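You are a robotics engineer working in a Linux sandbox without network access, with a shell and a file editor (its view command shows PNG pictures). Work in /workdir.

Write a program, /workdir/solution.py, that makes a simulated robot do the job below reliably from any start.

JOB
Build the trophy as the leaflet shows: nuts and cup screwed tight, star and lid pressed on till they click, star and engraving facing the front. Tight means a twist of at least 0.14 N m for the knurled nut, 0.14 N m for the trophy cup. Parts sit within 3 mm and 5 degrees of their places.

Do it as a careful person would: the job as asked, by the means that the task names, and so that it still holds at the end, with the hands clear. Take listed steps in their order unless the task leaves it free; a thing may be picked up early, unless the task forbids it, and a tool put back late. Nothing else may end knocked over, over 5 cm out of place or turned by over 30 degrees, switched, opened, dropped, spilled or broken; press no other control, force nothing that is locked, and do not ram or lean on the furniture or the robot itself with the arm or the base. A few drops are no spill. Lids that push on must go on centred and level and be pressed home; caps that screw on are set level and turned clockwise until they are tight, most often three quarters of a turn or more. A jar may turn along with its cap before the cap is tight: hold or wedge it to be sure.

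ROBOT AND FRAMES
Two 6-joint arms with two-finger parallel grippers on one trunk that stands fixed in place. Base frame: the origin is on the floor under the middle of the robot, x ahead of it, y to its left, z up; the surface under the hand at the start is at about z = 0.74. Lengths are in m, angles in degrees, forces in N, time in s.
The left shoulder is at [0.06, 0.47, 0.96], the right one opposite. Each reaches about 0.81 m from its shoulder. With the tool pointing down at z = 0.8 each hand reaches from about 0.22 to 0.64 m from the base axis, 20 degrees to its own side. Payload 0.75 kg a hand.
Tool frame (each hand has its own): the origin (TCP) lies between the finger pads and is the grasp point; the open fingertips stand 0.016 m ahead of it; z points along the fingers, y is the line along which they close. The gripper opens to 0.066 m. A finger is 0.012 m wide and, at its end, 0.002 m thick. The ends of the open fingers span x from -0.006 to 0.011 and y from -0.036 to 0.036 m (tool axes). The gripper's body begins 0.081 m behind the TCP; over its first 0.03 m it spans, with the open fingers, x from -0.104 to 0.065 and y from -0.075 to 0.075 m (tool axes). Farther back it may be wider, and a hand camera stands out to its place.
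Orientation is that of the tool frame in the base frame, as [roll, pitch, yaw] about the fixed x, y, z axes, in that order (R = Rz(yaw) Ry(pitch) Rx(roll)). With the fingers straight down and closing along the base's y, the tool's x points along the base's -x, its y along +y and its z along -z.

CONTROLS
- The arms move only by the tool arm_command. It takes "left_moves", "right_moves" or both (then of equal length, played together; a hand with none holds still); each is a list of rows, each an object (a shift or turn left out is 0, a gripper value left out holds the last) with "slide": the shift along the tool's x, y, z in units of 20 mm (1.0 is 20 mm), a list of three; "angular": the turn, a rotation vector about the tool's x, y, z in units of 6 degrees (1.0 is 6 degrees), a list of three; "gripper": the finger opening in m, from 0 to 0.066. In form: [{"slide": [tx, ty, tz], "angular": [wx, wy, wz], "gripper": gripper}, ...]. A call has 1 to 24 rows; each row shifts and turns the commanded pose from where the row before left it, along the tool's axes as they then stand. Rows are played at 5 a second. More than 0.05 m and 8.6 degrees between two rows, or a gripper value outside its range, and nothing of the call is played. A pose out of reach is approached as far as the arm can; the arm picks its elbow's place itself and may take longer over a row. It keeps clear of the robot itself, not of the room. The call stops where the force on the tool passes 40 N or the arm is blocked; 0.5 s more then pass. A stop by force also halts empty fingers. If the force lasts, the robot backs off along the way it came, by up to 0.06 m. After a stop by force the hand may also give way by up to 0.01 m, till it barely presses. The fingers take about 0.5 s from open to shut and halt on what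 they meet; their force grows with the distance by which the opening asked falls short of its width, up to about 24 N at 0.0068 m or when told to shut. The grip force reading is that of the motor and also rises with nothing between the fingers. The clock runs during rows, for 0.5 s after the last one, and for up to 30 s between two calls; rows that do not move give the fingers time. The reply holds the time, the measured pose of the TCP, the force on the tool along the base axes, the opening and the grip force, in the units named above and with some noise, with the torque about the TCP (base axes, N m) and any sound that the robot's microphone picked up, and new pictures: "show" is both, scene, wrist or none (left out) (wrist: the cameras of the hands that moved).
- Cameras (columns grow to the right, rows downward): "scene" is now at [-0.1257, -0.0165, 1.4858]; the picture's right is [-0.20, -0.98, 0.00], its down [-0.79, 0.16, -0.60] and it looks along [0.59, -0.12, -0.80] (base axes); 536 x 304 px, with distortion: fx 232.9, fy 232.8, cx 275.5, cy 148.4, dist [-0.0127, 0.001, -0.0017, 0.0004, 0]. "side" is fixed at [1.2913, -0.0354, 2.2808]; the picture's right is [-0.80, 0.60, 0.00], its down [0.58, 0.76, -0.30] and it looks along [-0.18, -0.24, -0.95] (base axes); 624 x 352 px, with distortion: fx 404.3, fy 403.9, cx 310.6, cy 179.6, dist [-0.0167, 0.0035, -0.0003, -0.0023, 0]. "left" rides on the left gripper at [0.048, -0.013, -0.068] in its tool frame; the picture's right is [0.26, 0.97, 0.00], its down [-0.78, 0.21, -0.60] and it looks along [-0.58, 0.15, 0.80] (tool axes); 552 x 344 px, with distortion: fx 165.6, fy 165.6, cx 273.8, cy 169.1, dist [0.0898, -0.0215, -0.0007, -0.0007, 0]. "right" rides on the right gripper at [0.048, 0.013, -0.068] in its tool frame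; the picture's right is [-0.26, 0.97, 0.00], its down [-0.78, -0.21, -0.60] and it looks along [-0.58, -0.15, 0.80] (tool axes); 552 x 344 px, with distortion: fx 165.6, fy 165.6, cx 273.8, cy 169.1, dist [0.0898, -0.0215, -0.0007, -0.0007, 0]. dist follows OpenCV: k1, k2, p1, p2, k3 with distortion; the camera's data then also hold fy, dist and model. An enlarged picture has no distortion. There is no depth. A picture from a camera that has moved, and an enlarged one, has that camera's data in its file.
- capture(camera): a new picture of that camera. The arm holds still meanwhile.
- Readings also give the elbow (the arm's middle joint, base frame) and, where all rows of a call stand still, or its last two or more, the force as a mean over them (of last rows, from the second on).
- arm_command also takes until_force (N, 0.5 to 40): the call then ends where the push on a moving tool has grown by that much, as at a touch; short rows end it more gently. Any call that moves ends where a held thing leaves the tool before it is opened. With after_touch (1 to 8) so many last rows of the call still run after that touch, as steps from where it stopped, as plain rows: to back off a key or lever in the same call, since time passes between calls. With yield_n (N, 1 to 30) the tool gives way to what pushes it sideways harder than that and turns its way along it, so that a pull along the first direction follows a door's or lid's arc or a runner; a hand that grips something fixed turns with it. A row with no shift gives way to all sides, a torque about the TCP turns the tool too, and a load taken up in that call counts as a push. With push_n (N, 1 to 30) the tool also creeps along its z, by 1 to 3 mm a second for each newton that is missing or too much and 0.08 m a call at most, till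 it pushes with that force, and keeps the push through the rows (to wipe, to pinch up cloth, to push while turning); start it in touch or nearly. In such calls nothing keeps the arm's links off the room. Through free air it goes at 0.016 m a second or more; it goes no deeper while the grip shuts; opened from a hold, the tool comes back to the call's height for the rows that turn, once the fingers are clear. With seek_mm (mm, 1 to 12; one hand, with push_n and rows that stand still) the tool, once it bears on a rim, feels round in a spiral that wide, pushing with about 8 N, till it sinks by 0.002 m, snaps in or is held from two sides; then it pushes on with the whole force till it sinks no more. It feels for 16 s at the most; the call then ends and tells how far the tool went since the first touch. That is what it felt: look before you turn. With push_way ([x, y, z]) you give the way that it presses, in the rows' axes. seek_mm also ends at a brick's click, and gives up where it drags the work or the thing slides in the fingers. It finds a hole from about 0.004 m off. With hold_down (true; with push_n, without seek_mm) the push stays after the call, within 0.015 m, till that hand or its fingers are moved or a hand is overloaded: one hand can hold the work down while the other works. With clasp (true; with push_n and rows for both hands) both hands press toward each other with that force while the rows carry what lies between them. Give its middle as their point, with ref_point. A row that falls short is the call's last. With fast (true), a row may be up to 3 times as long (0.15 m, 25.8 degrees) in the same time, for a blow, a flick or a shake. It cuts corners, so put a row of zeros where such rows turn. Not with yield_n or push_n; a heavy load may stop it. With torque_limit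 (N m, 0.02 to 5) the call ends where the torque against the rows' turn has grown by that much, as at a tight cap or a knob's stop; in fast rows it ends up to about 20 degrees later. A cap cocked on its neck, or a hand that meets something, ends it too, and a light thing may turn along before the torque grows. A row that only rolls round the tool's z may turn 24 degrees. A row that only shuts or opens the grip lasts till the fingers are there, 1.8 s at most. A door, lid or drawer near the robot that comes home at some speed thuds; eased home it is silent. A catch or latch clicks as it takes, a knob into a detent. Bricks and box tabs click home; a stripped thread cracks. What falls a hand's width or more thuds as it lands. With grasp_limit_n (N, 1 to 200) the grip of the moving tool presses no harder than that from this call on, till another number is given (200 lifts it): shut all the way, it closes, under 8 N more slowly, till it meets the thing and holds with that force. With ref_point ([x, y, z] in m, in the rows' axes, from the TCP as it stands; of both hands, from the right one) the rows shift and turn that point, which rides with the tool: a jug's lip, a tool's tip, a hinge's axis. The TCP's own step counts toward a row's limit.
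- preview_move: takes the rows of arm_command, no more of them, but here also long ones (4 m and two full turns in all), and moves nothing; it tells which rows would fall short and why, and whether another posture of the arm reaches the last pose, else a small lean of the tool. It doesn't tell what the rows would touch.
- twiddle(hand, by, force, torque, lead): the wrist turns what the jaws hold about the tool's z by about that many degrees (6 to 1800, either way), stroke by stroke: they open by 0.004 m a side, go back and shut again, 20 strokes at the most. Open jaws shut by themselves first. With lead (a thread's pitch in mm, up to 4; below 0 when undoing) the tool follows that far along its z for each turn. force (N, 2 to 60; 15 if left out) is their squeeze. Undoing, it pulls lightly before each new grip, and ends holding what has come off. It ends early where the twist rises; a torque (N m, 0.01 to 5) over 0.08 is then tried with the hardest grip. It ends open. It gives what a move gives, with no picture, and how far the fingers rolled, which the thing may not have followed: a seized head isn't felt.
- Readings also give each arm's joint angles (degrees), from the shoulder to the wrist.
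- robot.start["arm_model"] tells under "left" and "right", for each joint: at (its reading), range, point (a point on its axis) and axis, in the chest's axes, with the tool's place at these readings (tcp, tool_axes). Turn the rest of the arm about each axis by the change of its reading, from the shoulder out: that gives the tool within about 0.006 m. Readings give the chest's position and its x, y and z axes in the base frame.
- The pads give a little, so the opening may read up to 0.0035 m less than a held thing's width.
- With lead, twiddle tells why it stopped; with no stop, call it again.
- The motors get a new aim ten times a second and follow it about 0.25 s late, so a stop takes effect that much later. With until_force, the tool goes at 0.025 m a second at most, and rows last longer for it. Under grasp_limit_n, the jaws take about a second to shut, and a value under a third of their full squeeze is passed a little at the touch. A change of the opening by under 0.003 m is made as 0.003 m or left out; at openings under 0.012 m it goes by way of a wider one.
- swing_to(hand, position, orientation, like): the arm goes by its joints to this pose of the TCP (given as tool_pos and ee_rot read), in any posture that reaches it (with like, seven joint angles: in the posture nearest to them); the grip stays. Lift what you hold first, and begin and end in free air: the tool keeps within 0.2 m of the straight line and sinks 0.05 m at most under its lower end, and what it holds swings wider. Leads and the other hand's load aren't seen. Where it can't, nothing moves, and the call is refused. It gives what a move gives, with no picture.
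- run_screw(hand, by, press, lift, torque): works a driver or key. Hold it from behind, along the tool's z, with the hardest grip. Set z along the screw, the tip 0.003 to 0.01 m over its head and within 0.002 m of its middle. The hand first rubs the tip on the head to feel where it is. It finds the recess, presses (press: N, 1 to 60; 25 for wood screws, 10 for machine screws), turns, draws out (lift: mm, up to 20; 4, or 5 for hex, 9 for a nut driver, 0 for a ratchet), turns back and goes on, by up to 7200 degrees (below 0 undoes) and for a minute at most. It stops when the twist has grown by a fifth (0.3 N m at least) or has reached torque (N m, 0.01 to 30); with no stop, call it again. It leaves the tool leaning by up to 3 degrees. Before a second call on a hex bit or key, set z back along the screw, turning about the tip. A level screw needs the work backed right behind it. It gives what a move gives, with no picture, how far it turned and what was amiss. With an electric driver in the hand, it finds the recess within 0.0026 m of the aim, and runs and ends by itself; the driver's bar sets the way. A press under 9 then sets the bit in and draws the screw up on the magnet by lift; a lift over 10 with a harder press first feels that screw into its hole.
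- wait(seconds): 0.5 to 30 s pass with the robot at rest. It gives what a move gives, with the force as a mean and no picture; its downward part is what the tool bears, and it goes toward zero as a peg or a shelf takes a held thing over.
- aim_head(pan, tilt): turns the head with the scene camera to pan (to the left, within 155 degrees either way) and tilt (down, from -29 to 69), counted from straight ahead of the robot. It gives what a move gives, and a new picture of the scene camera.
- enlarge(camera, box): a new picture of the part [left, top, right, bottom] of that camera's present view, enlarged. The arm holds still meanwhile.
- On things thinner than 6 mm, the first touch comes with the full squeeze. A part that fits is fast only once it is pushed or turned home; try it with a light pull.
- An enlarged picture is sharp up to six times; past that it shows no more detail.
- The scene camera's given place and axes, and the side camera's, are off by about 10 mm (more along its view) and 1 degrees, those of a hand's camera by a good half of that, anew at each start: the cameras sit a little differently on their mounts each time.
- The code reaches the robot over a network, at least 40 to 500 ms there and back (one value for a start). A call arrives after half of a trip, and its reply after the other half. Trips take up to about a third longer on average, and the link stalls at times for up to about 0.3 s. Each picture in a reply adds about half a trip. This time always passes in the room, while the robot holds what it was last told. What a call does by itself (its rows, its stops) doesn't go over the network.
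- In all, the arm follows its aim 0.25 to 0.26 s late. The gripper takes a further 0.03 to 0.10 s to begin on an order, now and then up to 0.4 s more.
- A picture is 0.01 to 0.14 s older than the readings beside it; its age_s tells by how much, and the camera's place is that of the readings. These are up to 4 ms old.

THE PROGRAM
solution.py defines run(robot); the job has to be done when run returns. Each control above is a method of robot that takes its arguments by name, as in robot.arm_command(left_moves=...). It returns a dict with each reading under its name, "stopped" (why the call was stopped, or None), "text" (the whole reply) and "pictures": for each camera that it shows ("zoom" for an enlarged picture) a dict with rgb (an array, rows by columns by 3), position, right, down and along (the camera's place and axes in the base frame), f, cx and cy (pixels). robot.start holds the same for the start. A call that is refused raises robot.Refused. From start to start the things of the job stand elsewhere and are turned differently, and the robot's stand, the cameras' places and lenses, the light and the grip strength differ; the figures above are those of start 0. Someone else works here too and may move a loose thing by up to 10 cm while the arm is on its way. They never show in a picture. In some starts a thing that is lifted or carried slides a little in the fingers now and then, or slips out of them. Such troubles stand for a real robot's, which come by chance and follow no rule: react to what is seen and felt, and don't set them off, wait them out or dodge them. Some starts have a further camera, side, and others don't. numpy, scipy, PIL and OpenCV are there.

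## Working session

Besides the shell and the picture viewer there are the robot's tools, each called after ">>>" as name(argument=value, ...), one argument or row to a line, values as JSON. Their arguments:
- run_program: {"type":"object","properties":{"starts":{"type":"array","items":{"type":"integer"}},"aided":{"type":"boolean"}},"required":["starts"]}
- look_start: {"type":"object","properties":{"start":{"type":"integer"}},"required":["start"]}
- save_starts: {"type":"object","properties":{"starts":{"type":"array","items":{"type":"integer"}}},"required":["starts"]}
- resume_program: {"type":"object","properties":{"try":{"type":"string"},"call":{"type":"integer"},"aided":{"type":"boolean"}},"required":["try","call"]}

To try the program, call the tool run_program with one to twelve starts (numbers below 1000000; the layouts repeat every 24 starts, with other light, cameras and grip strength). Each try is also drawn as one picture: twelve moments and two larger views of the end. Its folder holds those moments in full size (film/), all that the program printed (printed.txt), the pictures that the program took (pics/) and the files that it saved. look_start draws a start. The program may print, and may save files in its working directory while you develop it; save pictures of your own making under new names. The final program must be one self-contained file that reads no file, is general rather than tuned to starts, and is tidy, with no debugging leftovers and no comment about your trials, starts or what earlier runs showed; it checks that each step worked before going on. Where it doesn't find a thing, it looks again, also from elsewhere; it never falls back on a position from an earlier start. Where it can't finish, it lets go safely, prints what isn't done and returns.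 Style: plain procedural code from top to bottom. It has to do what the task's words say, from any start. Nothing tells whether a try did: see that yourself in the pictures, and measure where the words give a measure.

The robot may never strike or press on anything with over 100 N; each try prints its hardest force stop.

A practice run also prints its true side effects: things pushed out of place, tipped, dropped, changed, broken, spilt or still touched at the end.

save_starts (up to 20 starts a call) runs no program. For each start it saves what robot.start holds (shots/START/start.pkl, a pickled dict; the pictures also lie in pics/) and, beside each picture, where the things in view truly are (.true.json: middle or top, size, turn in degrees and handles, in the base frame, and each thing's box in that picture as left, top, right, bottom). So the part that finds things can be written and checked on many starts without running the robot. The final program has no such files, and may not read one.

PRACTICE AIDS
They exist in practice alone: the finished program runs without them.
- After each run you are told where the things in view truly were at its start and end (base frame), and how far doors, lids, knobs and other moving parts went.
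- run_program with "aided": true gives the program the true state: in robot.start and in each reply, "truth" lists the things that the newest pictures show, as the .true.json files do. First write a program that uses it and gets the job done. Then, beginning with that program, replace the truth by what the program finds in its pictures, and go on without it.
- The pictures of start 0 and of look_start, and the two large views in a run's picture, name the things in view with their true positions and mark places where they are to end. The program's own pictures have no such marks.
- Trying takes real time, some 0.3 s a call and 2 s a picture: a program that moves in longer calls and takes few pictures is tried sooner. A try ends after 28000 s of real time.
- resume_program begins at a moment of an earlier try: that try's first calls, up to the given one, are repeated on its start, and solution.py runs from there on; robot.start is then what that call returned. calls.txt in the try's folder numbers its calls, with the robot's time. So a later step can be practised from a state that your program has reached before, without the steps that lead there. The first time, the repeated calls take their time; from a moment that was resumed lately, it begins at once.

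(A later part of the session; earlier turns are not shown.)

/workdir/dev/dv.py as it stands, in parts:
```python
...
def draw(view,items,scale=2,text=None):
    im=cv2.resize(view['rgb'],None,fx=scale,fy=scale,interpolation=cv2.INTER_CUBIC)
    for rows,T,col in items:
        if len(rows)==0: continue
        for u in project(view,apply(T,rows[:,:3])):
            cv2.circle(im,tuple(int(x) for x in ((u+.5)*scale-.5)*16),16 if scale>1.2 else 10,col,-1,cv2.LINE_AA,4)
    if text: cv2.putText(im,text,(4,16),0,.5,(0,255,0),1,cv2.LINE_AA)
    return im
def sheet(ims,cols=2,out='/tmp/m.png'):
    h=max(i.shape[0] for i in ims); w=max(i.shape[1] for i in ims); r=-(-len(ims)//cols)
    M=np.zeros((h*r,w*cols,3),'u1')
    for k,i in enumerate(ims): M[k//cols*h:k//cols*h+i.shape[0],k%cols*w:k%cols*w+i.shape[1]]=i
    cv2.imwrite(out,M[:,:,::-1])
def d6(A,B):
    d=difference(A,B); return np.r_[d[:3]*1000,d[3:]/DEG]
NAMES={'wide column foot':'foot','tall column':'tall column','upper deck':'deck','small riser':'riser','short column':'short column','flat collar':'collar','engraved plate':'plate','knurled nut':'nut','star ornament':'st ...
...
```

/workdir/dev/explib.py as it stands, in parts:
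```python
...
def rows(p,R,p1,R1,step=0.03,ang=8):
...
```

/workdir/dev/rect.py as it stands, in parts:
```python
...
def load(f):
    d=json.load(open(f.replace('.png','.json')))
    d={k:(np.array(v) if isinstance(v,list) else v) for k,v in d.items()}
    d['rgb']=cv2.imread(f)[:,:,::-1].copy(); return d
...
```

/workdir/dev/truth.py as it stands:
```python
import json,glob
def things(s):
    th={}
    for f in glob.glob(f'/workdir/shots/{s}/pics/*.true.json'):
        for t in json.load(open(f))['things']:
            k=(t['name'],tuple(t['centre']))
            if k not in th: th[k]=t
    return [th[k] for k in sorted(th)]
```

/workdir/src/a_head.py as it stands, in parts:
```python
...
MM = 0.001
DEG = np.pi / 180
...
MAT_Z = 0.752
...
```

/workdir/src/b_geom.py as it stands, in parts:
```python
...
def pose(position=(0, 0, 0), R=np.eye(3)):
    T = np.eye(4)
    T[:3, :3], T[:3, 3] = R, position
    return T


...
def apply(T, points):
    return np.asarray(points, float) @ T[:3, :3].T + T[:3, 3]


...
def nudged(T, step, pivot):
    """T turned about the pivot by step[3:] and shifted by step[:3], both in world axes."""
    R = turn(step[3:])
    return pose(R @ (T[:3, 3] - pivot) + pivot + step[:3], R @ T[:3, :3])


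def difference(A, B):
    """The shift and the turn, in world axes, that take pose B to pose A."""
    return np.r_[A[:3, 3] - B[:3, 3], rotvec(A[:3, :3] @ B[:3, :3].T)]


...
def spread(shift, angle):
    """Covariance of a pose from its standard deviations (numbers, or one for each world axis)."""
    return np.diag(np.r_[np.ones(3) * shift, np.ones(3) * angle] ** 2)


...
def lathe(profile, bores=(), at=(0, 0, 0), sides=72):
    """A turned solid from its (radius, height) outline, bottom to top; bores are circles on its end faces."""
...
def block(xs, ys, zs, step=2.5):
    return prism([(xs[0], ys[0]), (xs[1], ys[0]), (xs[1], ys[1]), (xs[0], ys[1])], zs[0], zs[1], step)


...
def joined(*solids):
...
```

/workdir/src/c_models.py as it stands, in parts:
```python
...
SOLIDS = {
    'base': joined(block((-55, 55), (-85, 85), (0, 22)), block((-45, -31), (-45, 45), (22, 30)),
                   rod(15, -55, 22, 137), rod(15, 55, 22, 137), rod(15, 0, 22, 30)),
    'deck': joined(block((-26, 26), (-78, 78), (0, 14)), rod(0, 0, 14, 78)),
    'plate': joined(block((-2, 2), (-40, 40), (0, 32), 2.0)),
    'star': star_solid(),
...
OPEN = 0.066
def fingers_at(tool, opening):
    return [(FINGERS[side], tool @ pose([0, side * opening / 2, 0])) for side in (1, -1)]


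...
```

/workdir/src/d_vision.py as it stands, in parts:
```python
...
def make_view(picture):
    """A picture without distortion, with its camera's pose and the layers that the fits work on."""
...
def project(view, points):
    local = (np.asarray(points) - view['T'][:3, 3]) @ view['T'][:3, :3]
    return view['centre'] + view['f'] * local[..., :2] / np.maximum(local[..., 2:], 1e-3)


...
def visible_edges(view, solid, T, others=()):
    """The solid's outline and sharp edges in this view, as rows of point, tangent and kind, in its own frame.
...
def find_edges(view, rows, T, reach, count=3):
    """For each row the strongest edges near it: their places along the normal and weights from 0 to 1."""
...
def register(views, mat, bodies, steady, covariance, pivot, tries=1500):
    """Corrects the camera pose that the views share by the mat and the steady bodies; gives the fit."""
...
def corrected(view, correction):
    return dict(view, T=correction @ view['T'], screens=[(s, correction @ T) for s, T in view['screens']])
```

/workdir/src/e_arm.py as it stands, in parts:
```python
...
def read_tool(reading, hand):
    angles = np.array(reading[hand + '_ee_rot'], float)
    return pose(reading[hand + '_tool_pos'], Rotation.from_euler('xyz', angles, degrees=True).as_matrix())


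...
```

View /tmp/a.png

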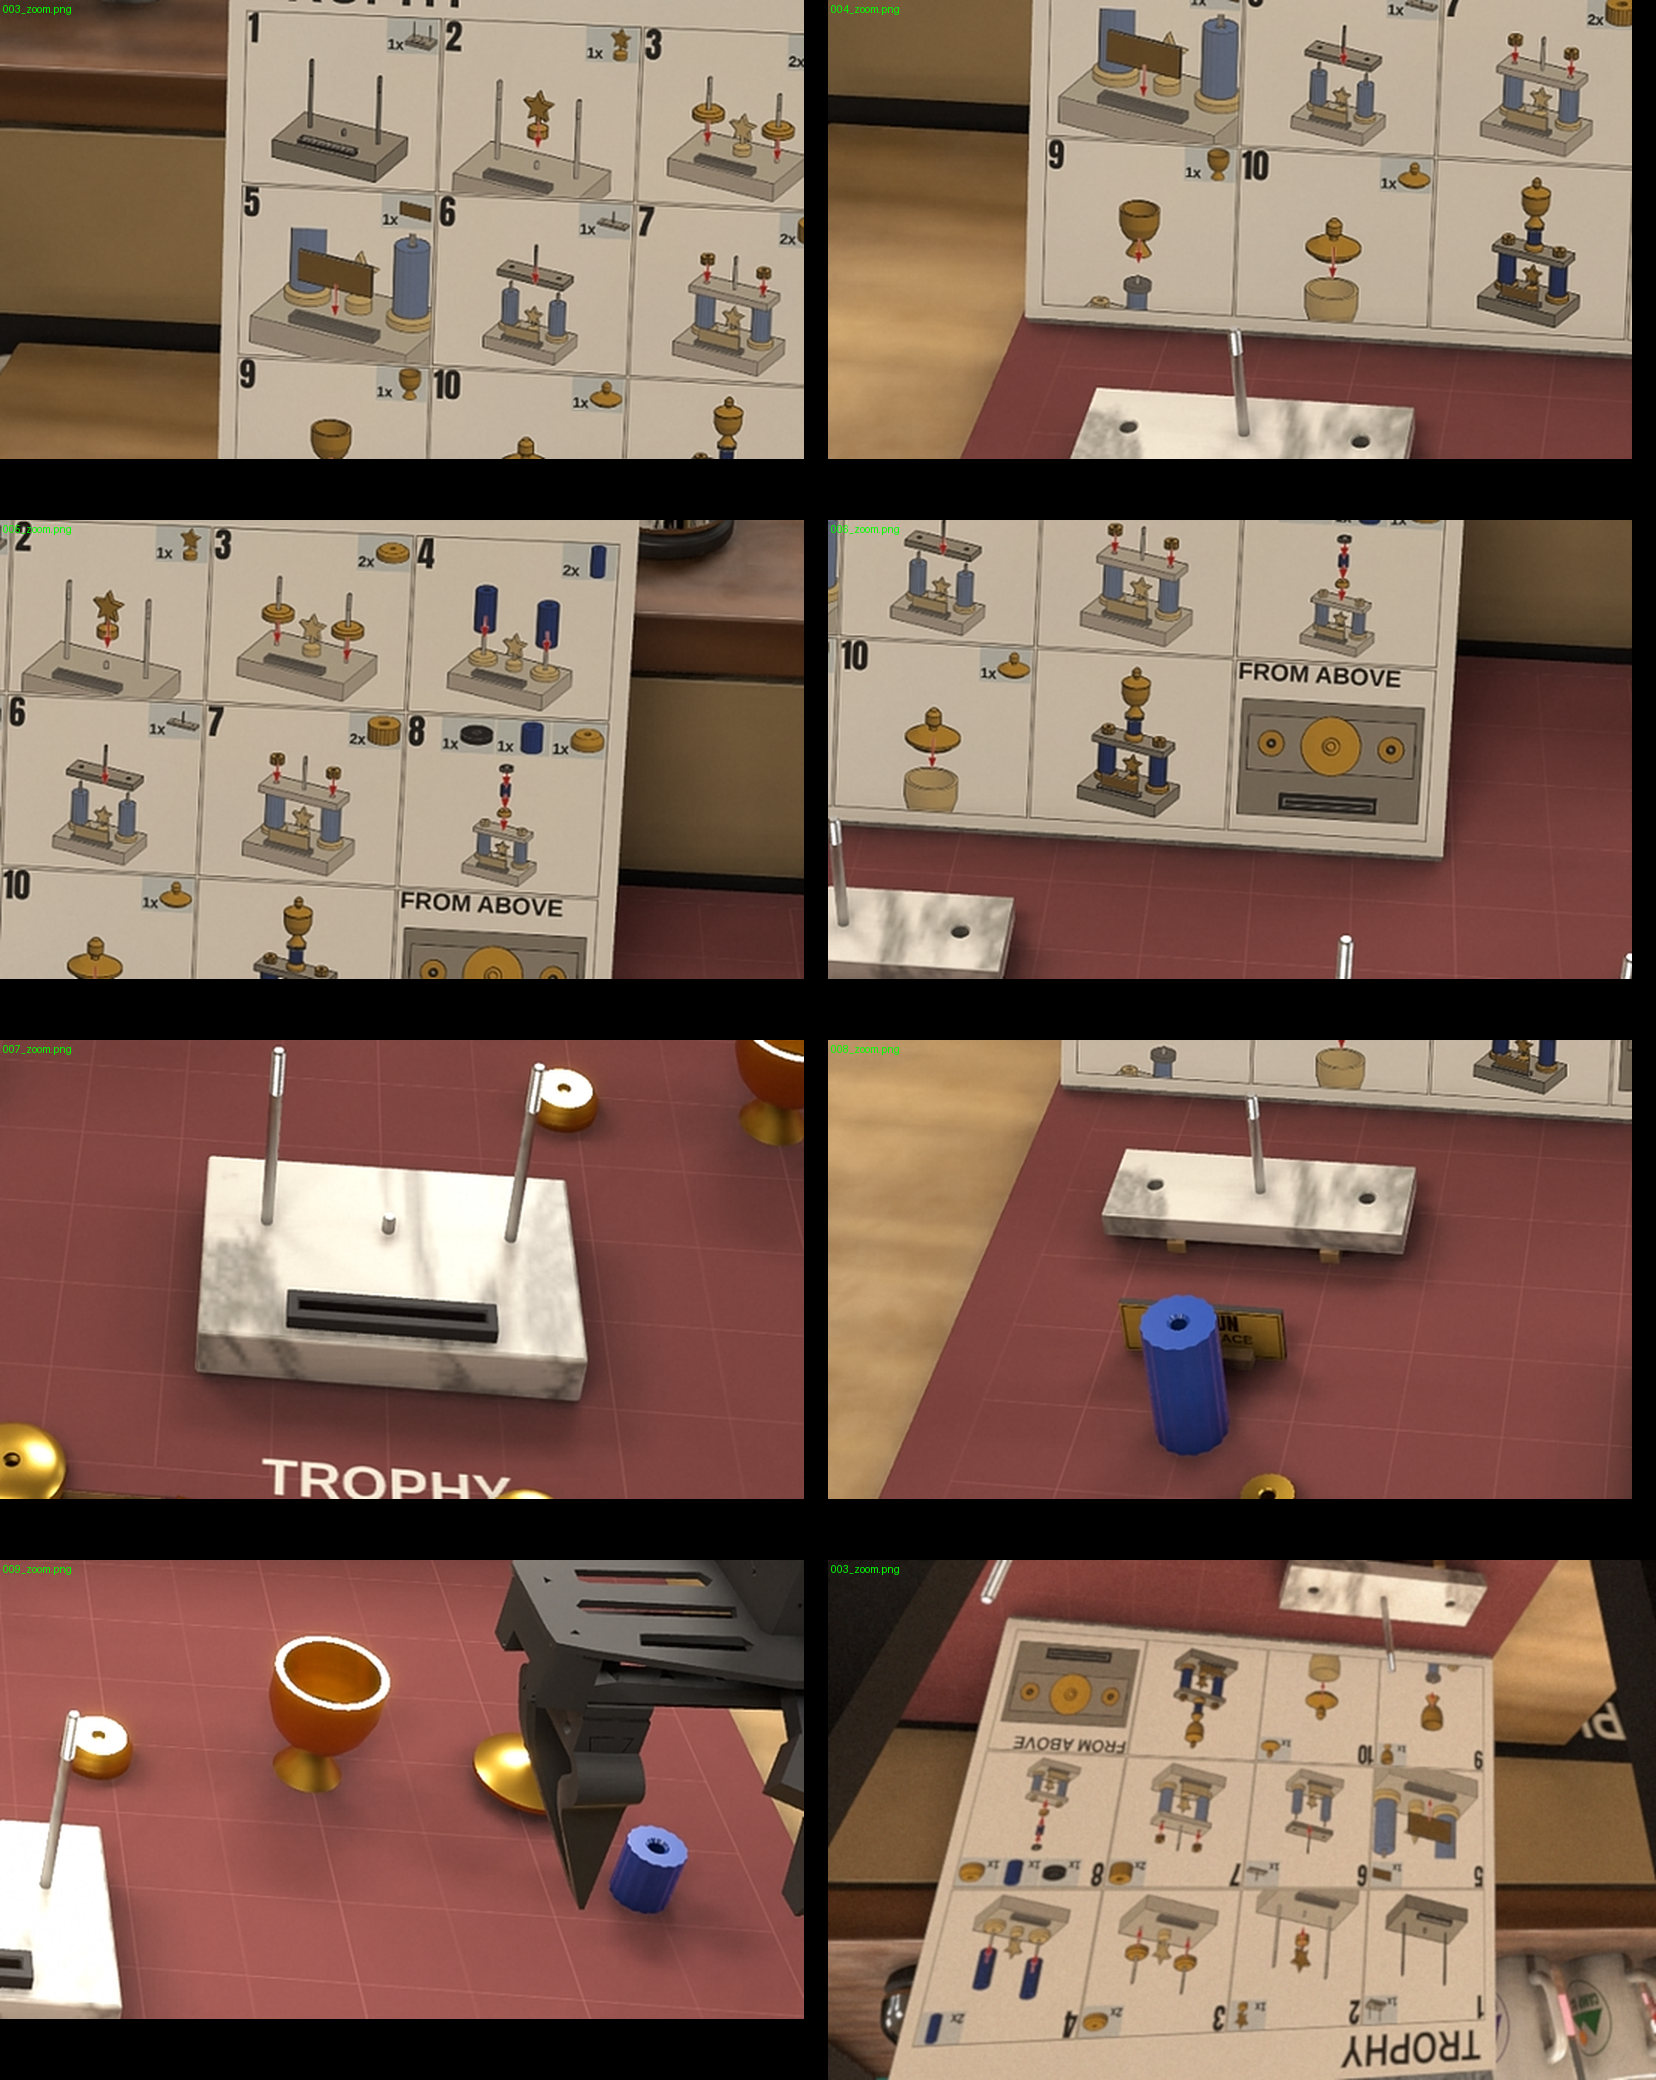

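View /tmp/b.png

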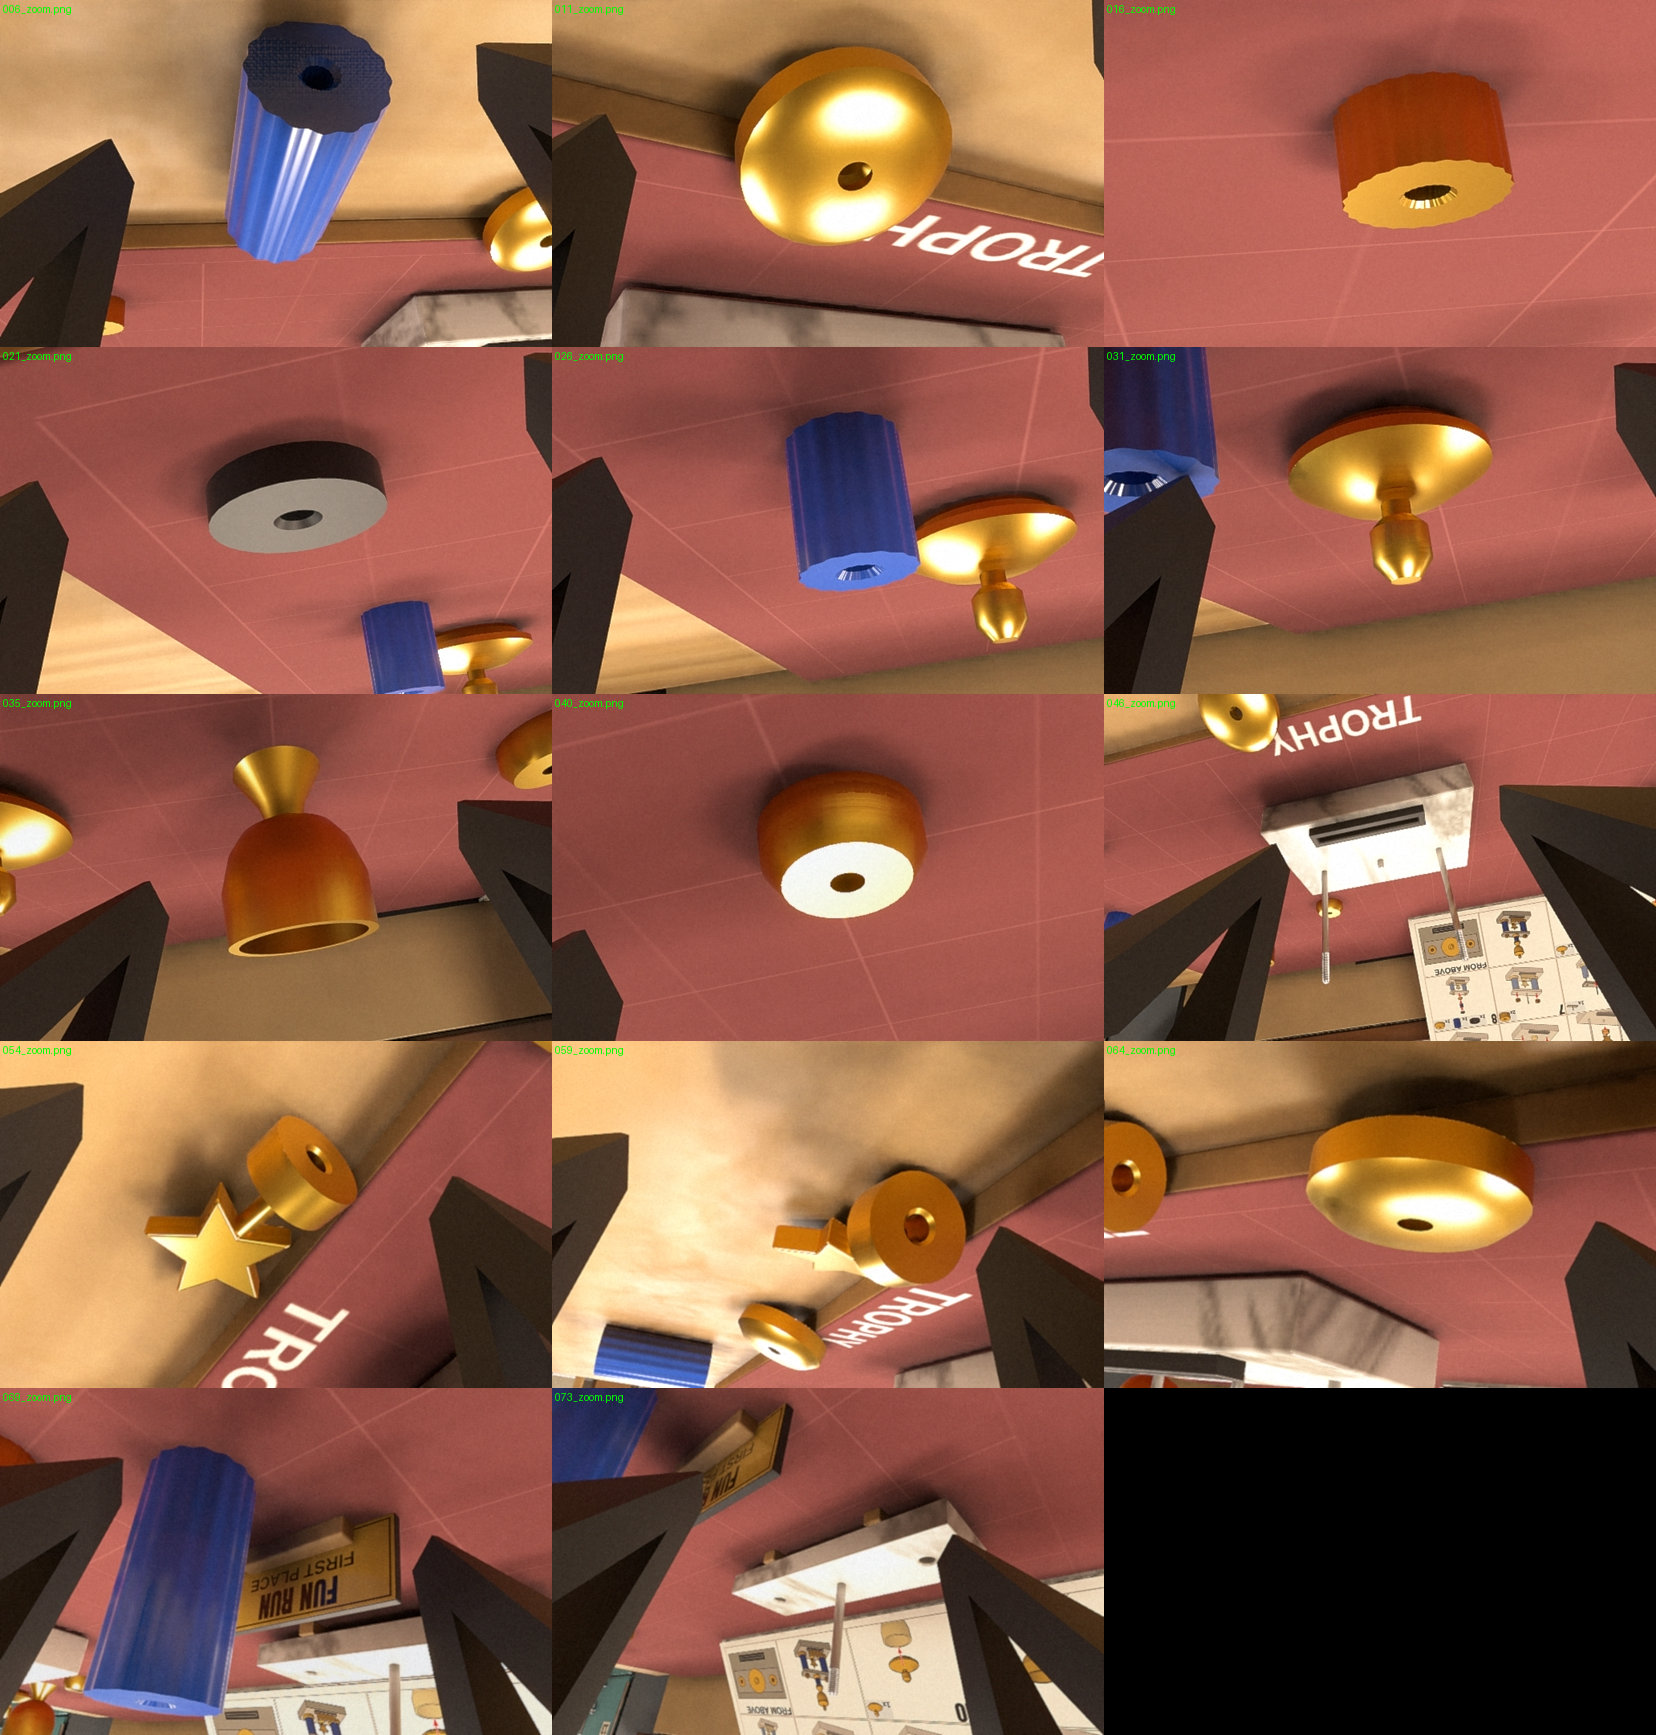

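```bash
cd /workdir; cat dev/m5.py; cat dev/m6.py; cat dev/m4.py; python - <<'E'
import sys; sys.path.insert(0,'dev')
from truth import things
for t in things(0): print(t)
E
```

```text
from dv import *
from truth import things
res={}
for run,s in (('008_start2',2),('008_start9',9)):
    D=pickle.load(open(f'runs/{run}/log.pkl','rb'))
    th={NAMES.get(t['name']):t for t in things(s)}
    b=np.array(th['base']['centre']); mat=pose([b[0]+.145,b[1],MAT_Z])
    bodies=[(SOLIDS[NAMES[t['name']]],pose([*t['centre'][:2],t['foot_top_z'][0]])) for t in things(s) if t['tilt']==0 and t['name'] in NAMES]
    deck=[x for x in bodies if x[0] is SOLIDS['deck']]
    for h in ('left','right'):
        arm=arm_geometry(D['start'],h); V=[(r,make_view(z)) for hh,r,pic,z in D['views'] if hh==h]
        loc=[corrected(v,inverse(read_tool(r,h))) for r,v in V[:5]]
        f=search_pose(loc,lambda v,T:finger_rows(OPEN),np.eye(4),spread(.005,.5*DEG),loc[0]['T'][:3,3]); M=f['T']
        print(run,h,'mount',d6(M,np.eye(4)),f['share'].round(2),{k:np.round(v,4) for k,v in arm.items() if k in('upper','fore','tool','crook')})
        out=[]
        for r,v in V:
            T=read_tool(r,h); q=read_joints(arm,r)
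            v=corrected(v,T@inverse(M)@inverse(T)); v['screens']=fingers_at(T,OPEN)
            t=time.time()
            f=register([v],mat,bodies,deck,spread(.007,2.5*DEG),T[:3,3],4000)
            TT=f['correction']@T; qq=solve_joints(arm,TT,q[4]<0)[0]
            print('  q',(q/DEG).round(0),'fk',abs(d6(forward(arm,q)[0],T)).max().round(1),'err',d6(TT,T).round(1),'dq',((qq-q)/DEG).round(1),f['share'].round(2),f['count'],round(time.time()-t,1))
            out.append((r,T,TT,f))
        res[(s,h)]=(arm,out)
pickle.dump(res,open('/tmp/kin.pkl','wb'))
from dv import *
res=pickle.load(open('/tmp/kin.pkl','rb'))
def basis(arm,T,q):
    _,pts,ax=forward(arm,q); p=T[:3,3]
    J=np.r_[np.cross(ax,p-pts).T,ax.T]
    # gravity torque (N m), rough masses
    el,wr=pts[2],pts[3]; ms=[(0.8,(pts[1]+el)/2,2),(0.9,(el+wr)/2,3),(1.0,wr+0.09*T[:3,2],6)]
    tau=np.array([sum(m*9.8*np.cross(c-pts[j],-UP)@ax[j] for m,c,n in ms if j<n) for j in range(6)])
    R=T[:3,:3]; Z=np.zeros((3,3))
    B={'off':(J,[2*DEG]*6),'tool':(np.block([[R,Z],[Z,R]]),[.001]*3+[.6*DEG]*3),
       'grav':((J*tau)[:,[1,2,4]],[.2*DEG,.4*DEG,1*DEG]),
       'base':(np.array([np.r_[e,0,0,0] for e in np.eye(3)]+[np.r_[np.cross(e,p-arm['shoulder']),e] for e in np.eye(3)]).T,[.01]*3+[.3*DEG]*3),
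       'len':(np.array([np.r_[unit(el-pts[1]),0,0,0],np.r_[unit(wr-el),0,0,0]]).T,[.002]*2),
       'gain':(J*(q-np.array([0,.4,1.4,0,.9,0])),[.01]*6)}
    return B
for use in (['off'],['off','tool'],['off','tool','base'],['off','tool','grav'],['off','tool','base','grav'],['off','tool','base','grav','len','gain']):
    print(use)
    for key,(arm,out) in res.items():
        A=[];y=[]
        for r,T,TT,f in out:
            q=solve_joints(arm,T)[0]; B=basis(arm,T,q)
            A.append(np.hstack([B[k][0]*B[k][1] for k in use])); y.append(difference(TT,T))
        A=np.array(A);y=np.array(y); w=1/np.array([.0004]*3+[.15*DEG]*3); loo=[]
        for i in range(len(y)):
            m=np.arange(len(y))!=i; a=(A[m]*w[:,None]).reshape(-1,A.shape[2]); b=(y[m]*w).ravel()
            x=np.linalg.solve(a.T@a+np.eye(a.shape[1]),a.T@b); loo.append(y[i]-A[i]@x)
        loo=np.array(loo)*np.r_[[1000]*3,[1/DEG]*3]
        print('  ',key,'rms',np.sqrt((loo**2).mean(0)),'max',abs(loo).max(0).round(1), x.round(1) if len(use)==4 else '')
from dv import *
from scipy.optimize import least_squares
from scipy.sparse import lil_matrix
def finger_rows(w,pp):
    rows=[]
    for s,p in ((1,pp[:7]),(-1,pp[7:])):
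        xa,xb,t,ka,kb,ki,ko=p; zt=16
        A=np.array([xa,s*w/2,zt]); B=np.array([xb,s*w/2,zt]); Bo=np.array([xb,s*(w/2+t),zt])
        A2=A+[-ka*36,s*ki*36,-36]; B2=Bo+[kb*36,s*ko*36,-36]; B3=B+[kb*36,s*ki*36,-36]
        for a,b,n,c in ((A,B,8,1),(A,A2,20,s),(Bo,B2,20,1),(B,B3,10,1)):
            P=(a+(b-a)*np.linspace(.1,.9,n)[:,None])*MM
            rows.append(np.c_[P,np.tile(unit(b-a),(len(P),1)),np.zeros(len(P))])
    return np.vstack(rows)
p=np.array([-2,9,1.5,0.38,0.2,0.075,0.4]*2)
G=[]
for s in range(20):
    st=pickle.load(open(f'shots/{s}/start.pkl','rb'))
    for h in ('left','right'): G.append([(make_view(st['pictures'][h]),tool_of(st,h),st[h+'_grip_width']*1000)])
for run in ('008_start2','008_start9'):
    D=pickle.load(open(f'runs/{run}/log.pkl','rb'))
    for h in ('left','right'):
        G.append([(make_view(z),tool_of(r,h),r[h+'_grip_width']*1000) for hh,r,pic,z in D['views'] if hh==h][:6])
for g in G:
    for i,(v,T,w) in enumerate(g): g[i]=(corrected(v,inverse(T)),w)
X=[np.zeros(6) for g in G]; cam=lambda g:g[0][0]['T'][:3,3]
for it in range(5):
    obs=[];sh=[]
    for k,g in enumerate(G):
        f=search_pose([v for v,w in g],lambda v,T:finger_rows(g[0][1],p),np.eye(4),spread(.004,.5*DEG),cam(g),600,2); sh.append(f['share'])
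        X[k]=np.r_[apply(f['T'],cam(g))-cam(g),rotvec(f['T'][:3,:3])]
        for v,w in g:
            rows=finger_rows(w,p); n,pl,wt=find_edges(v,rows,f['T'],6 if it<3 else 3)
            m=pl-(project(v,apply(f['T'],rows[:,:3]))*n).sum(1)[:,None]; j=(wt/(1+(m/3)**2)).argmax(1); a=np.arange(len(j))
            obs.append((k,v,w,n,pl[a,j],wt[a,j]))
    def res(x):
        out=[]
        Ts=[nudged(np.eye(4),x[14+6*k:20+6*k],cam(G[k])) for k in range(len(G))]
        R={w:finger_rows(w,x[:14]) for w in set(o[2] for o in obs)}
        for k,v,w,n,pl,wt in obs:
            m=(pl-(project(v,apply(Ts[k],R[w][:,:3]))*n).sum(1)); out.append(wt*m/np.sqrt(1+abs(m))*.7)
        return np.concatenate(out+[(x[14:].reshape(-1,6)/([.004]*3+[.5*DEG]*3)).ravel()])
    x0=np.r_[p,np.concatenate(X)]; N=len(res(x0)); S=lil_matrix((N,len(x0)),dtype=int); S[:,:14]=1; r0=0
    for o in obs: S[r0:r0+len(o[3]),14+6*o[0]:20+6*o[0]]=1; r0+=len(o[3])
    for j in range(6*len(G)): S[r0+j,14+j]=1
    r=least_squares(res,x0,jac_sparsity=S,x_scale=np.r_[[1,1,1,.03,.03,.03,.03]*2,([.001]*3+[.003]*3)*len(G)],max_nfev=15); p=r.x[:14]; XX=r.x[14:].reshape(-1,6)
    print(np.round(p,3).tolist(),np.median(sh).round(2),np.min(sh).round(2),'mean',XX.mean(0)*1000,'sd',XX.std(0)*1000)
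ims=[]
for k in (40,43):
    v,w=G[k][0]; v=dict(v,rgb=(255*(v['rgb']/255.)**.5).astype('u1'))
    ims.append(draw(v,[(finger_rows(w,p),nudged(np.eye(4),XX[k],cam(G[k])),(0,255,0))],1.5)[230:])
sheet(ims)
print((XX[:,:3]*1000).round(1).tolist())
{'name': 'engraved plate', 'centre': [0.595, 0.235, 0.768], 'size': [0.08, 0.004, 0.032], 'yaw': -90.0, 'tilt': 0, 'foot_top_z': [0.752, 0.784], 'box': [493, 244, 513, 262]}
{'name': 'flat collar', 'centre': [0.498, -0.429, 0.756], 'size': [0.038, 0.036, 0.008], 'yaw': -110.0, 'tilt': 0, 'foot_top_z': [0.752, 0.76], 'box': [400, 108, 410, 118]}
{'name': 'knurled nut', 'centre': [0.5, -0.315, 0.758], 'size': [0.024, 0.023, 0.013], 'yaw': -90.0, 'tilt': 0, 'foot_top_z': [0.752, 0.765], 'box': [420, 129, 426, 136]}
{'name': 'knurled nut', 'centre': [0.5, 0.185, 0.758], 'size': [0.024, 0.023, 0.013], 'yaw': -90.0, 'tilt': 0, 'foot_top_z': [0.752, 0.765], 'box': [506, 224, 514, 231]}
{'name': 'short column', 'centre': [0.624, -0.409, 0.768], 'size': [0.026, 0.025, 0.032], 'yaw': -72.0, 'tilt': 0, 'foot_top_z': [0.752, 0.784], 'box': [382, 127, 389, 136]}
{'name': 'small riser', 'centre': [0.695, -0.158, 0.759], 'size': [0.036, 0.034, 0.014], 'yaw': 49.0, 'tilt': 0, 'foot_top_z': [0.752, 0.766], 'box': [407, 185, 417, 194]}
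{'name': 'star ornament', 'centre': [0.421, -0.003, 0.749], 'size': [0.04, 0.025, 0.061], 'yaw': -7.0, 'tilt': 100, 'foot_top_z': [0.731, 0.767], 'box': [483, 174, 497, 187]}
{'name': 'tall column', 'centre': [0.371, -0.241, 0.756], 'size': [0.034, 0.032, 0.07], 'yaw': -91.0, 'tilt': 90, 'foot_top_z': [0.735, 0.777], 'box': [448, 121, 467, 137]}
{'name': 'tall column', 'centre': [0.547, 0.231, 0.787], 'size': [0.034, 0.032, 0.07], 'yaw': -118.0, 'tilt': 0, 'foot_top_z': [0.752, 0.822], 'box': [504, 237, 523, 250]}
{'name': 'trophy base', 'centre': [0.56, -0.065, 0.821], 'size': [0.17, 0.11, 0.137], 'yaw': -90.0, 'tilt': 0, 'foot_top_z': [0.752, 0.889], 'box': [429, 161, 480, 212]}
{'name': 'trophy cup', 'centre': [0.695, -0.265, 0.785], 'size': [0.054, 0.054, 0.066], 'yaw': -90.0, 'tilt': 0, 'foot_top_z': [0.752, 0.818], 'box': [390, 156, 405, 173]}
{'name': 'trophy lid', 'centre': [0.695, -0.375, 0.771], 'size': [0.056, 0.055, 0.039], 'yaw': -90.0, 'tilt': 0, 'foot_top_z': [0.752, 0.791], 'box': [370, 142, 384, 155]}
{'name': 'upper deck', 'centre': [0.69, 0.225, 0.799], 'size': [0.156, 0.052, 0.078], 'yaw': -90.0, 'tilt': 0, 'foot_top_z': [0.76, 0.838], 'box': [462, 245, 503, 288]}
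{'name': 'wide column foot', 'centre': [0.429, -0.122, 0.754], 'size': [0.046, 0.044, 0.012], 'yaw': 104.0, 'tilt': 21, 'foot_top_z': [0.739, 0.769], 'box': [462, 153, 472, 164]}
{'name': 'wide column foot', 'centre': [0.444, 0.095, 0.758], 'size': [0.046, 0.044, 0.012], 'yaw': 33.0, 'tilt': 0, 'foot_top_z': [0.752, 0.764], 'box': [497, 195, 509, 208]}
```

```bash
cd /workdir; cat > dev/shape.py <<'E'
from dv import *
from truth import things
def fit_shape(make,p0,sd,items,reaches=(5,3,2,2,2),verbose=True):
    """items: list of dict(view,T,cov,others); fits params and each pose."""
    p=np.array(p0,float); sd=np.array(sd,float); n=len(p)
    for it in items: it['T0']=it['T'].copy()
    for reach in reaches:
        S=make(p); dE=[]
        for j in range(n):
            for e in (1e-3,-1e-3):
                S2=make(p+np.eye(n)[j]*e)
                if len(S2['edges'])==len(S['edges']): break
            dE.append((S2['edges'][:,:3]-S['edges'][:,:3])/e)
        dE=np.array(dE)
        key={tuple(r):i for i,r in enumerate(np.c_[S['edges'][:,:3],abs(S['edges'][:,3:6])].round(9))}
        N=n+6*len(items); obs=[]
        for k,it in enumerate(items):
            v,T=it['view'],it['T']; rows=visible_edges(v,S,T,it.get('others',()))
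            idx=[key[tuple(r)] for r in np.c_[rows[:,:3],abs(rows[:,3:6])].round(9)]
            nr,pl,wt=find_edges(v,rows,T,reach); P=apply(T,rows[:,:3]); px=project(v,P)
            depth=(P-v['T'][:3,3])@v['T'][:3,2]
            sl=(np.c_[nr*v['f'],-((px-v['centre'])*nr).sum(1)]/depth[:,None])@v['T'][:3,:3].T
            J=np.zeros((len(rows),N)); J[:,:n]=np.einsum('jnk,nk->nj',dE[:,idx]@T[:3,:3].T,sl)
            J[:,n+6*k:n+6*k+6]=np.c_[sl,np.cross(P-T[:3,3],sl)]
            obs.append((J,pl-(px*nr).sum(1)[:,None],wt))
        x=np.zeros(N); Pi=np.zeros((N,N)); aw=np.zeros(N); Pi[:n,:n]=np.diag(1/sd**2); aw[:n]=p-p0
        for k,it in enumerate(items):
            s=slice(n+6*k,n+6*k+6); Pi[s,s]=np.linalg.inv(it['cov']); aw[s]=difference(it['T'],it['T0'])
        for scale in np.geomspace(max(reach/2,.8),max(reach/5,.6),5):
            A=Pi.copy(); b=-Pi@aw; conf=tot=0
            for J,m,wt in obs:
                r=m-(J@x)[:,None]; lk=wt/(1+(r/scale)**2)**2; j=lk.argmax(1); a=np.arange(len(j)); w=lk[a,j]/scale**2
                A+=J.T@(J*w[:,None]); b+=J.T@(m[a,j]*w); conf+=(wt*np.exp(-.5*r**2)).max(1).sum(); tot+=len(j)
            x=np.linalg.solve(A,b)
        p=p+x[:n]
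        for k,it in enumerate(items): it['T']=nudged(it['T'],x[n+6*k:n+6*k+6],it['T'][:3,3])
        if verbose: print(reach,p.round(2).tolist(),round(conf/tot,2))
    print('sd',np.sqrt(np.diag(np.linalg.inv(A))[:n]).round(2))
    return p
E
cat > dev/m7.py <<'E'
from shape import *
D=pickle.load(open('runs/009_start11/log.pkl','rb')); b=np.array([.51,-.015]); mat=pose([b[0]+.145,b[1],MAT_Z]); B=pose([*b,MAT_Z])
def make(p):
    lo,top,hx0,hx1,hy,hh,sx0,sx1,sy,rr,rt,pr,ph,rx,ry,wx,wy=p
    slot=block((sx0,sx1),(-sy,sy),(hh-1,hh)); e=slot['edges']; e=e[(abs(e[:,2]-hh*MM)<1e-7)].copy(); e[:,9:12]=e[:,6:9]
    slot={'pieces':[],'edges':e,'skin':np.zeros((0,3))}
    def rod(y,r,h): return lathe([(r,top),(r,h)],at=(rx,y,0),sides=24)
    return joined(block((-wx,wx),(-wy,wy),(lo,top)),block((hx0,hx1),(-hy,hy),(top,hh)),slot,rod(-ry,rr,rt),rod(ry,rr,rt),rod(0,pr,ph))
p0=[2,28,-45,-31,45,36,-41,-35,41,2.8,137,2.8,37,15,55,55,85]
S=make(np.array(p0,float))
items=[]
for h,r,_,z in D['views']:
    T=read_tool(r,h); v=make_view(z); v['screens']=fingers_at(T,OPEN)
    bodies=[(S,B)]+[(SOLIDS[NAMES[t['name']]],pose([*t['centre'][:2],t['foot_top_z'][0]])) for t in things(11) if t['tilt']==0 and t['name'] in NAMES and 'base' not in t['name']]
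    f=register([v],mat,bodies,[],spread(.009,2.5*DEG),T[:3,3],4000)
    v=corrected(v,f['correction']); sdv=np.sqrt(np.diag(f['covariance']))
    print(h,f['share'].round(2),f['count'],d6(f['correction']@T,T),sdv*np.r_[[1000]*3,[57]*3])
    if f['share']>.45:
        A=np.eye(6); d=B[:3,3]-T[:3,3]; A[:3,3:]=-np.array([[0,-d[2],d[1]],[d[2],0,-d[0]],[-d[1],d[0],0]])
        items.append(dict(view=v,T=B.copy(),cov=A@f['covariance']@A.T*2,others=bodies[1:]))
p=fit_shape(make,p0,[3]*17,items,(10,6,4,3,2,2))
S=make(p)
print(np.array([d6(i['T'],B) for i in items]).mean(0))
sheet([draw(i['view'],[(visible_edges(i['view'],S,i['T']),i['T'],(0,255,0))],1.5) for i in items[::4]])
E
python dev/m7.py
```

```text
right 0.67 208 [-7.61  0.91  7.67  1.41 -0.28 -2.3 ] [0.19 0.24 0.15 0.04 0.05 0.02]
right 0.69 203 [-6.38 -4.22  7.71  1.36  0.04 -2.38] [0.18 0.22 0.21 0.05 0.05 0.03]
right 0.89 160 [-5.2  -2.15  8.64  0.79 -0.59 -2.51] [0.26 0.24 0.27 0.05 0.08 0.03]
right 0.77 166 [-4.19 -6.37  7.35  1.04 -0.09 -2.62] [0.25 0.23 0.31 0.05 0.07 0.03]
right 0.77 211 [-2.84 -5.22  8.11  1.09 -0.06 -2.57] [0.23 0.24 0.19 0.05 0.05 0.03]
right 0.92 120 [-3.77 -2.    8.57  0.42 -1.02 -2.46] [0.33 0.37 0.26 0.09 0.1  0.04]
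right 0.75 199 [ 0.11 -5.96  8.    0.72 -0.04 -2.65] [0.29 0.21 0.24 0.05 0.06 0.03]
right 0.85 143 [-0.8  -2.41  9.39  0.8  -1.17 -2.24] [0.27 0.35 0.23 0.08 0.07 0.03]
right 0.73 202 [-6.44 -0.38  8.35  1.16 -0.35 -2.43] [0.18 0.22 0.17 0.04 0.05 0.02]
right 0.87 116 [-4.09 -1.5   8.83  0.62 -0.74 -2.55] [0.31 0.33 0.27 0.07 0.09 0.04]
right 0.86 137 [-1.17 -3.25  8.9   0.51 -0.91 -2.46] [0.26 0.29 0.18 0.07 0.07 0.03]
right 0.83 171 [-2.63 -5.58  7.99  0.8  -0.21 -2.64] [0.21 0.19 0.24 0.04 0.05 0.02]
left 0.84 117 [-5.67  0.38 -1.14  2.68 -1.61  0.33] [0.29 0.38 0.31 0.08 0.09 0.04]
left 0.85 104 [-5.71  1.8  -0.77  3.03 -1.36  0.09] [0.35 0.41 0.26 0.1  0.1  0.04]
left 0.72 195 [-6.42 -0.08 -3.62  2.53 -1.15  0.11] [0.23 0.2  0.27 0.04 0.06 0.03]
left 0.85 120 [-6.01  0.51 -1.31  2.85 -1.09 -0.11] [0.28 0.34 0.25 0.08 0.09 0.04]
left 0.69 206 [-6.45  0.35 -2.84  2.75 -1.17  0.68] [0.26 0.23 0.21 0.05 0.06 0.03]
left 0.88 122 [-5.51 -0.17 -1.17  2.8  -1.24 -0.1 ] [0.31 0.42 0.3  0.09 0.09 0.05]
left 0.85 146 [-5.24  0.97  1.38  3.04 -1.77  0.07] [0.32 0.4  0.25 0.09 0.09 0.04]
left 0.64 187 [-5.04 -4.93 -1.55  1.99 -0.99 -0.11] [0.17 0.22 0.19 0.04 0.05 0.03]
left 0.8 174 [-4.85 -4.41 -1.2   2.21 -1.12  0.61] [0.18 0.23 0.17 0.04 0.05 0.03]
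left 0.77 144 [-4.4   5.61 -2.8   3.07 -1.34  0.01] [0.25 0.22 0.25 0.07 0.07 0.03]
left 0.89 145 [-4.78 -4.66 -1.16  2.44 -1.13  0.62] [0.33 0.28 0.27 0.06 0.09 0.03]
left 0.91 133 [-4.2   3.    2.49  2.85 -2.24 -0.08] [0.32 0.4  0.32 0.09 0.09 0.03]
10 [3.6, 29.84, -44.25, -33.22, 45.68, 37.75, -41.25, -38.13, 40.51, 2.56, 137.54, 2.59, 35.88, 14.32, 55.87, 54.99, 85.16] 0.76
6 [3.65, 29.84, -43.9, -33.23, 45.63, 37.76, -41.39, -38.16, 40.48, 2.54, 137.61, 2.7, 33.03, 14.3, 55.88, 55.04, 85.16] 0.79
4 [3.68, 29.84, -43.76, -33.19, 45.61, 37.58, -41.28, -38.11, 40.44, 2.5, 137.68, 2.74, 31.42, 14.27, 55.92, 55.07, 85.16] 0.8
3 [3.71, 29.83, -43.51, -33.17, 45.62, 37.46, -41.24, -38.06, 40.43, 2.48, 137.69, 2.65, 30.73, 14.25, 55.95, 55.1, 85.17] 0.81
2 [3.72, 29.83, -43.4, -33.16, 45.62, 37.43, -41.22, -38.04, 40.39, 2.47, 137.71, 2.59, 30.54, 14.24, 55.96, 55.1, 85.17] 0.81
2 [3.72, 29.83, -43.37, -33.15, 45.63, 37.41, -41.22, -38.04, 40.43, 2.48, 137.7, 2.58, 30.51, 14.24, 55.96, 55.1, 85.17] 0.81
sd [0.06 0.05 0.04 0.03 0.04 0.08 0.05 0.04 0.11 0.01 0.1  0.05 0.15 0.03 0.02 0.02 0.02]
[ 0.15  0.1  -0.1  -0.02 -0.   -0.  ]
```

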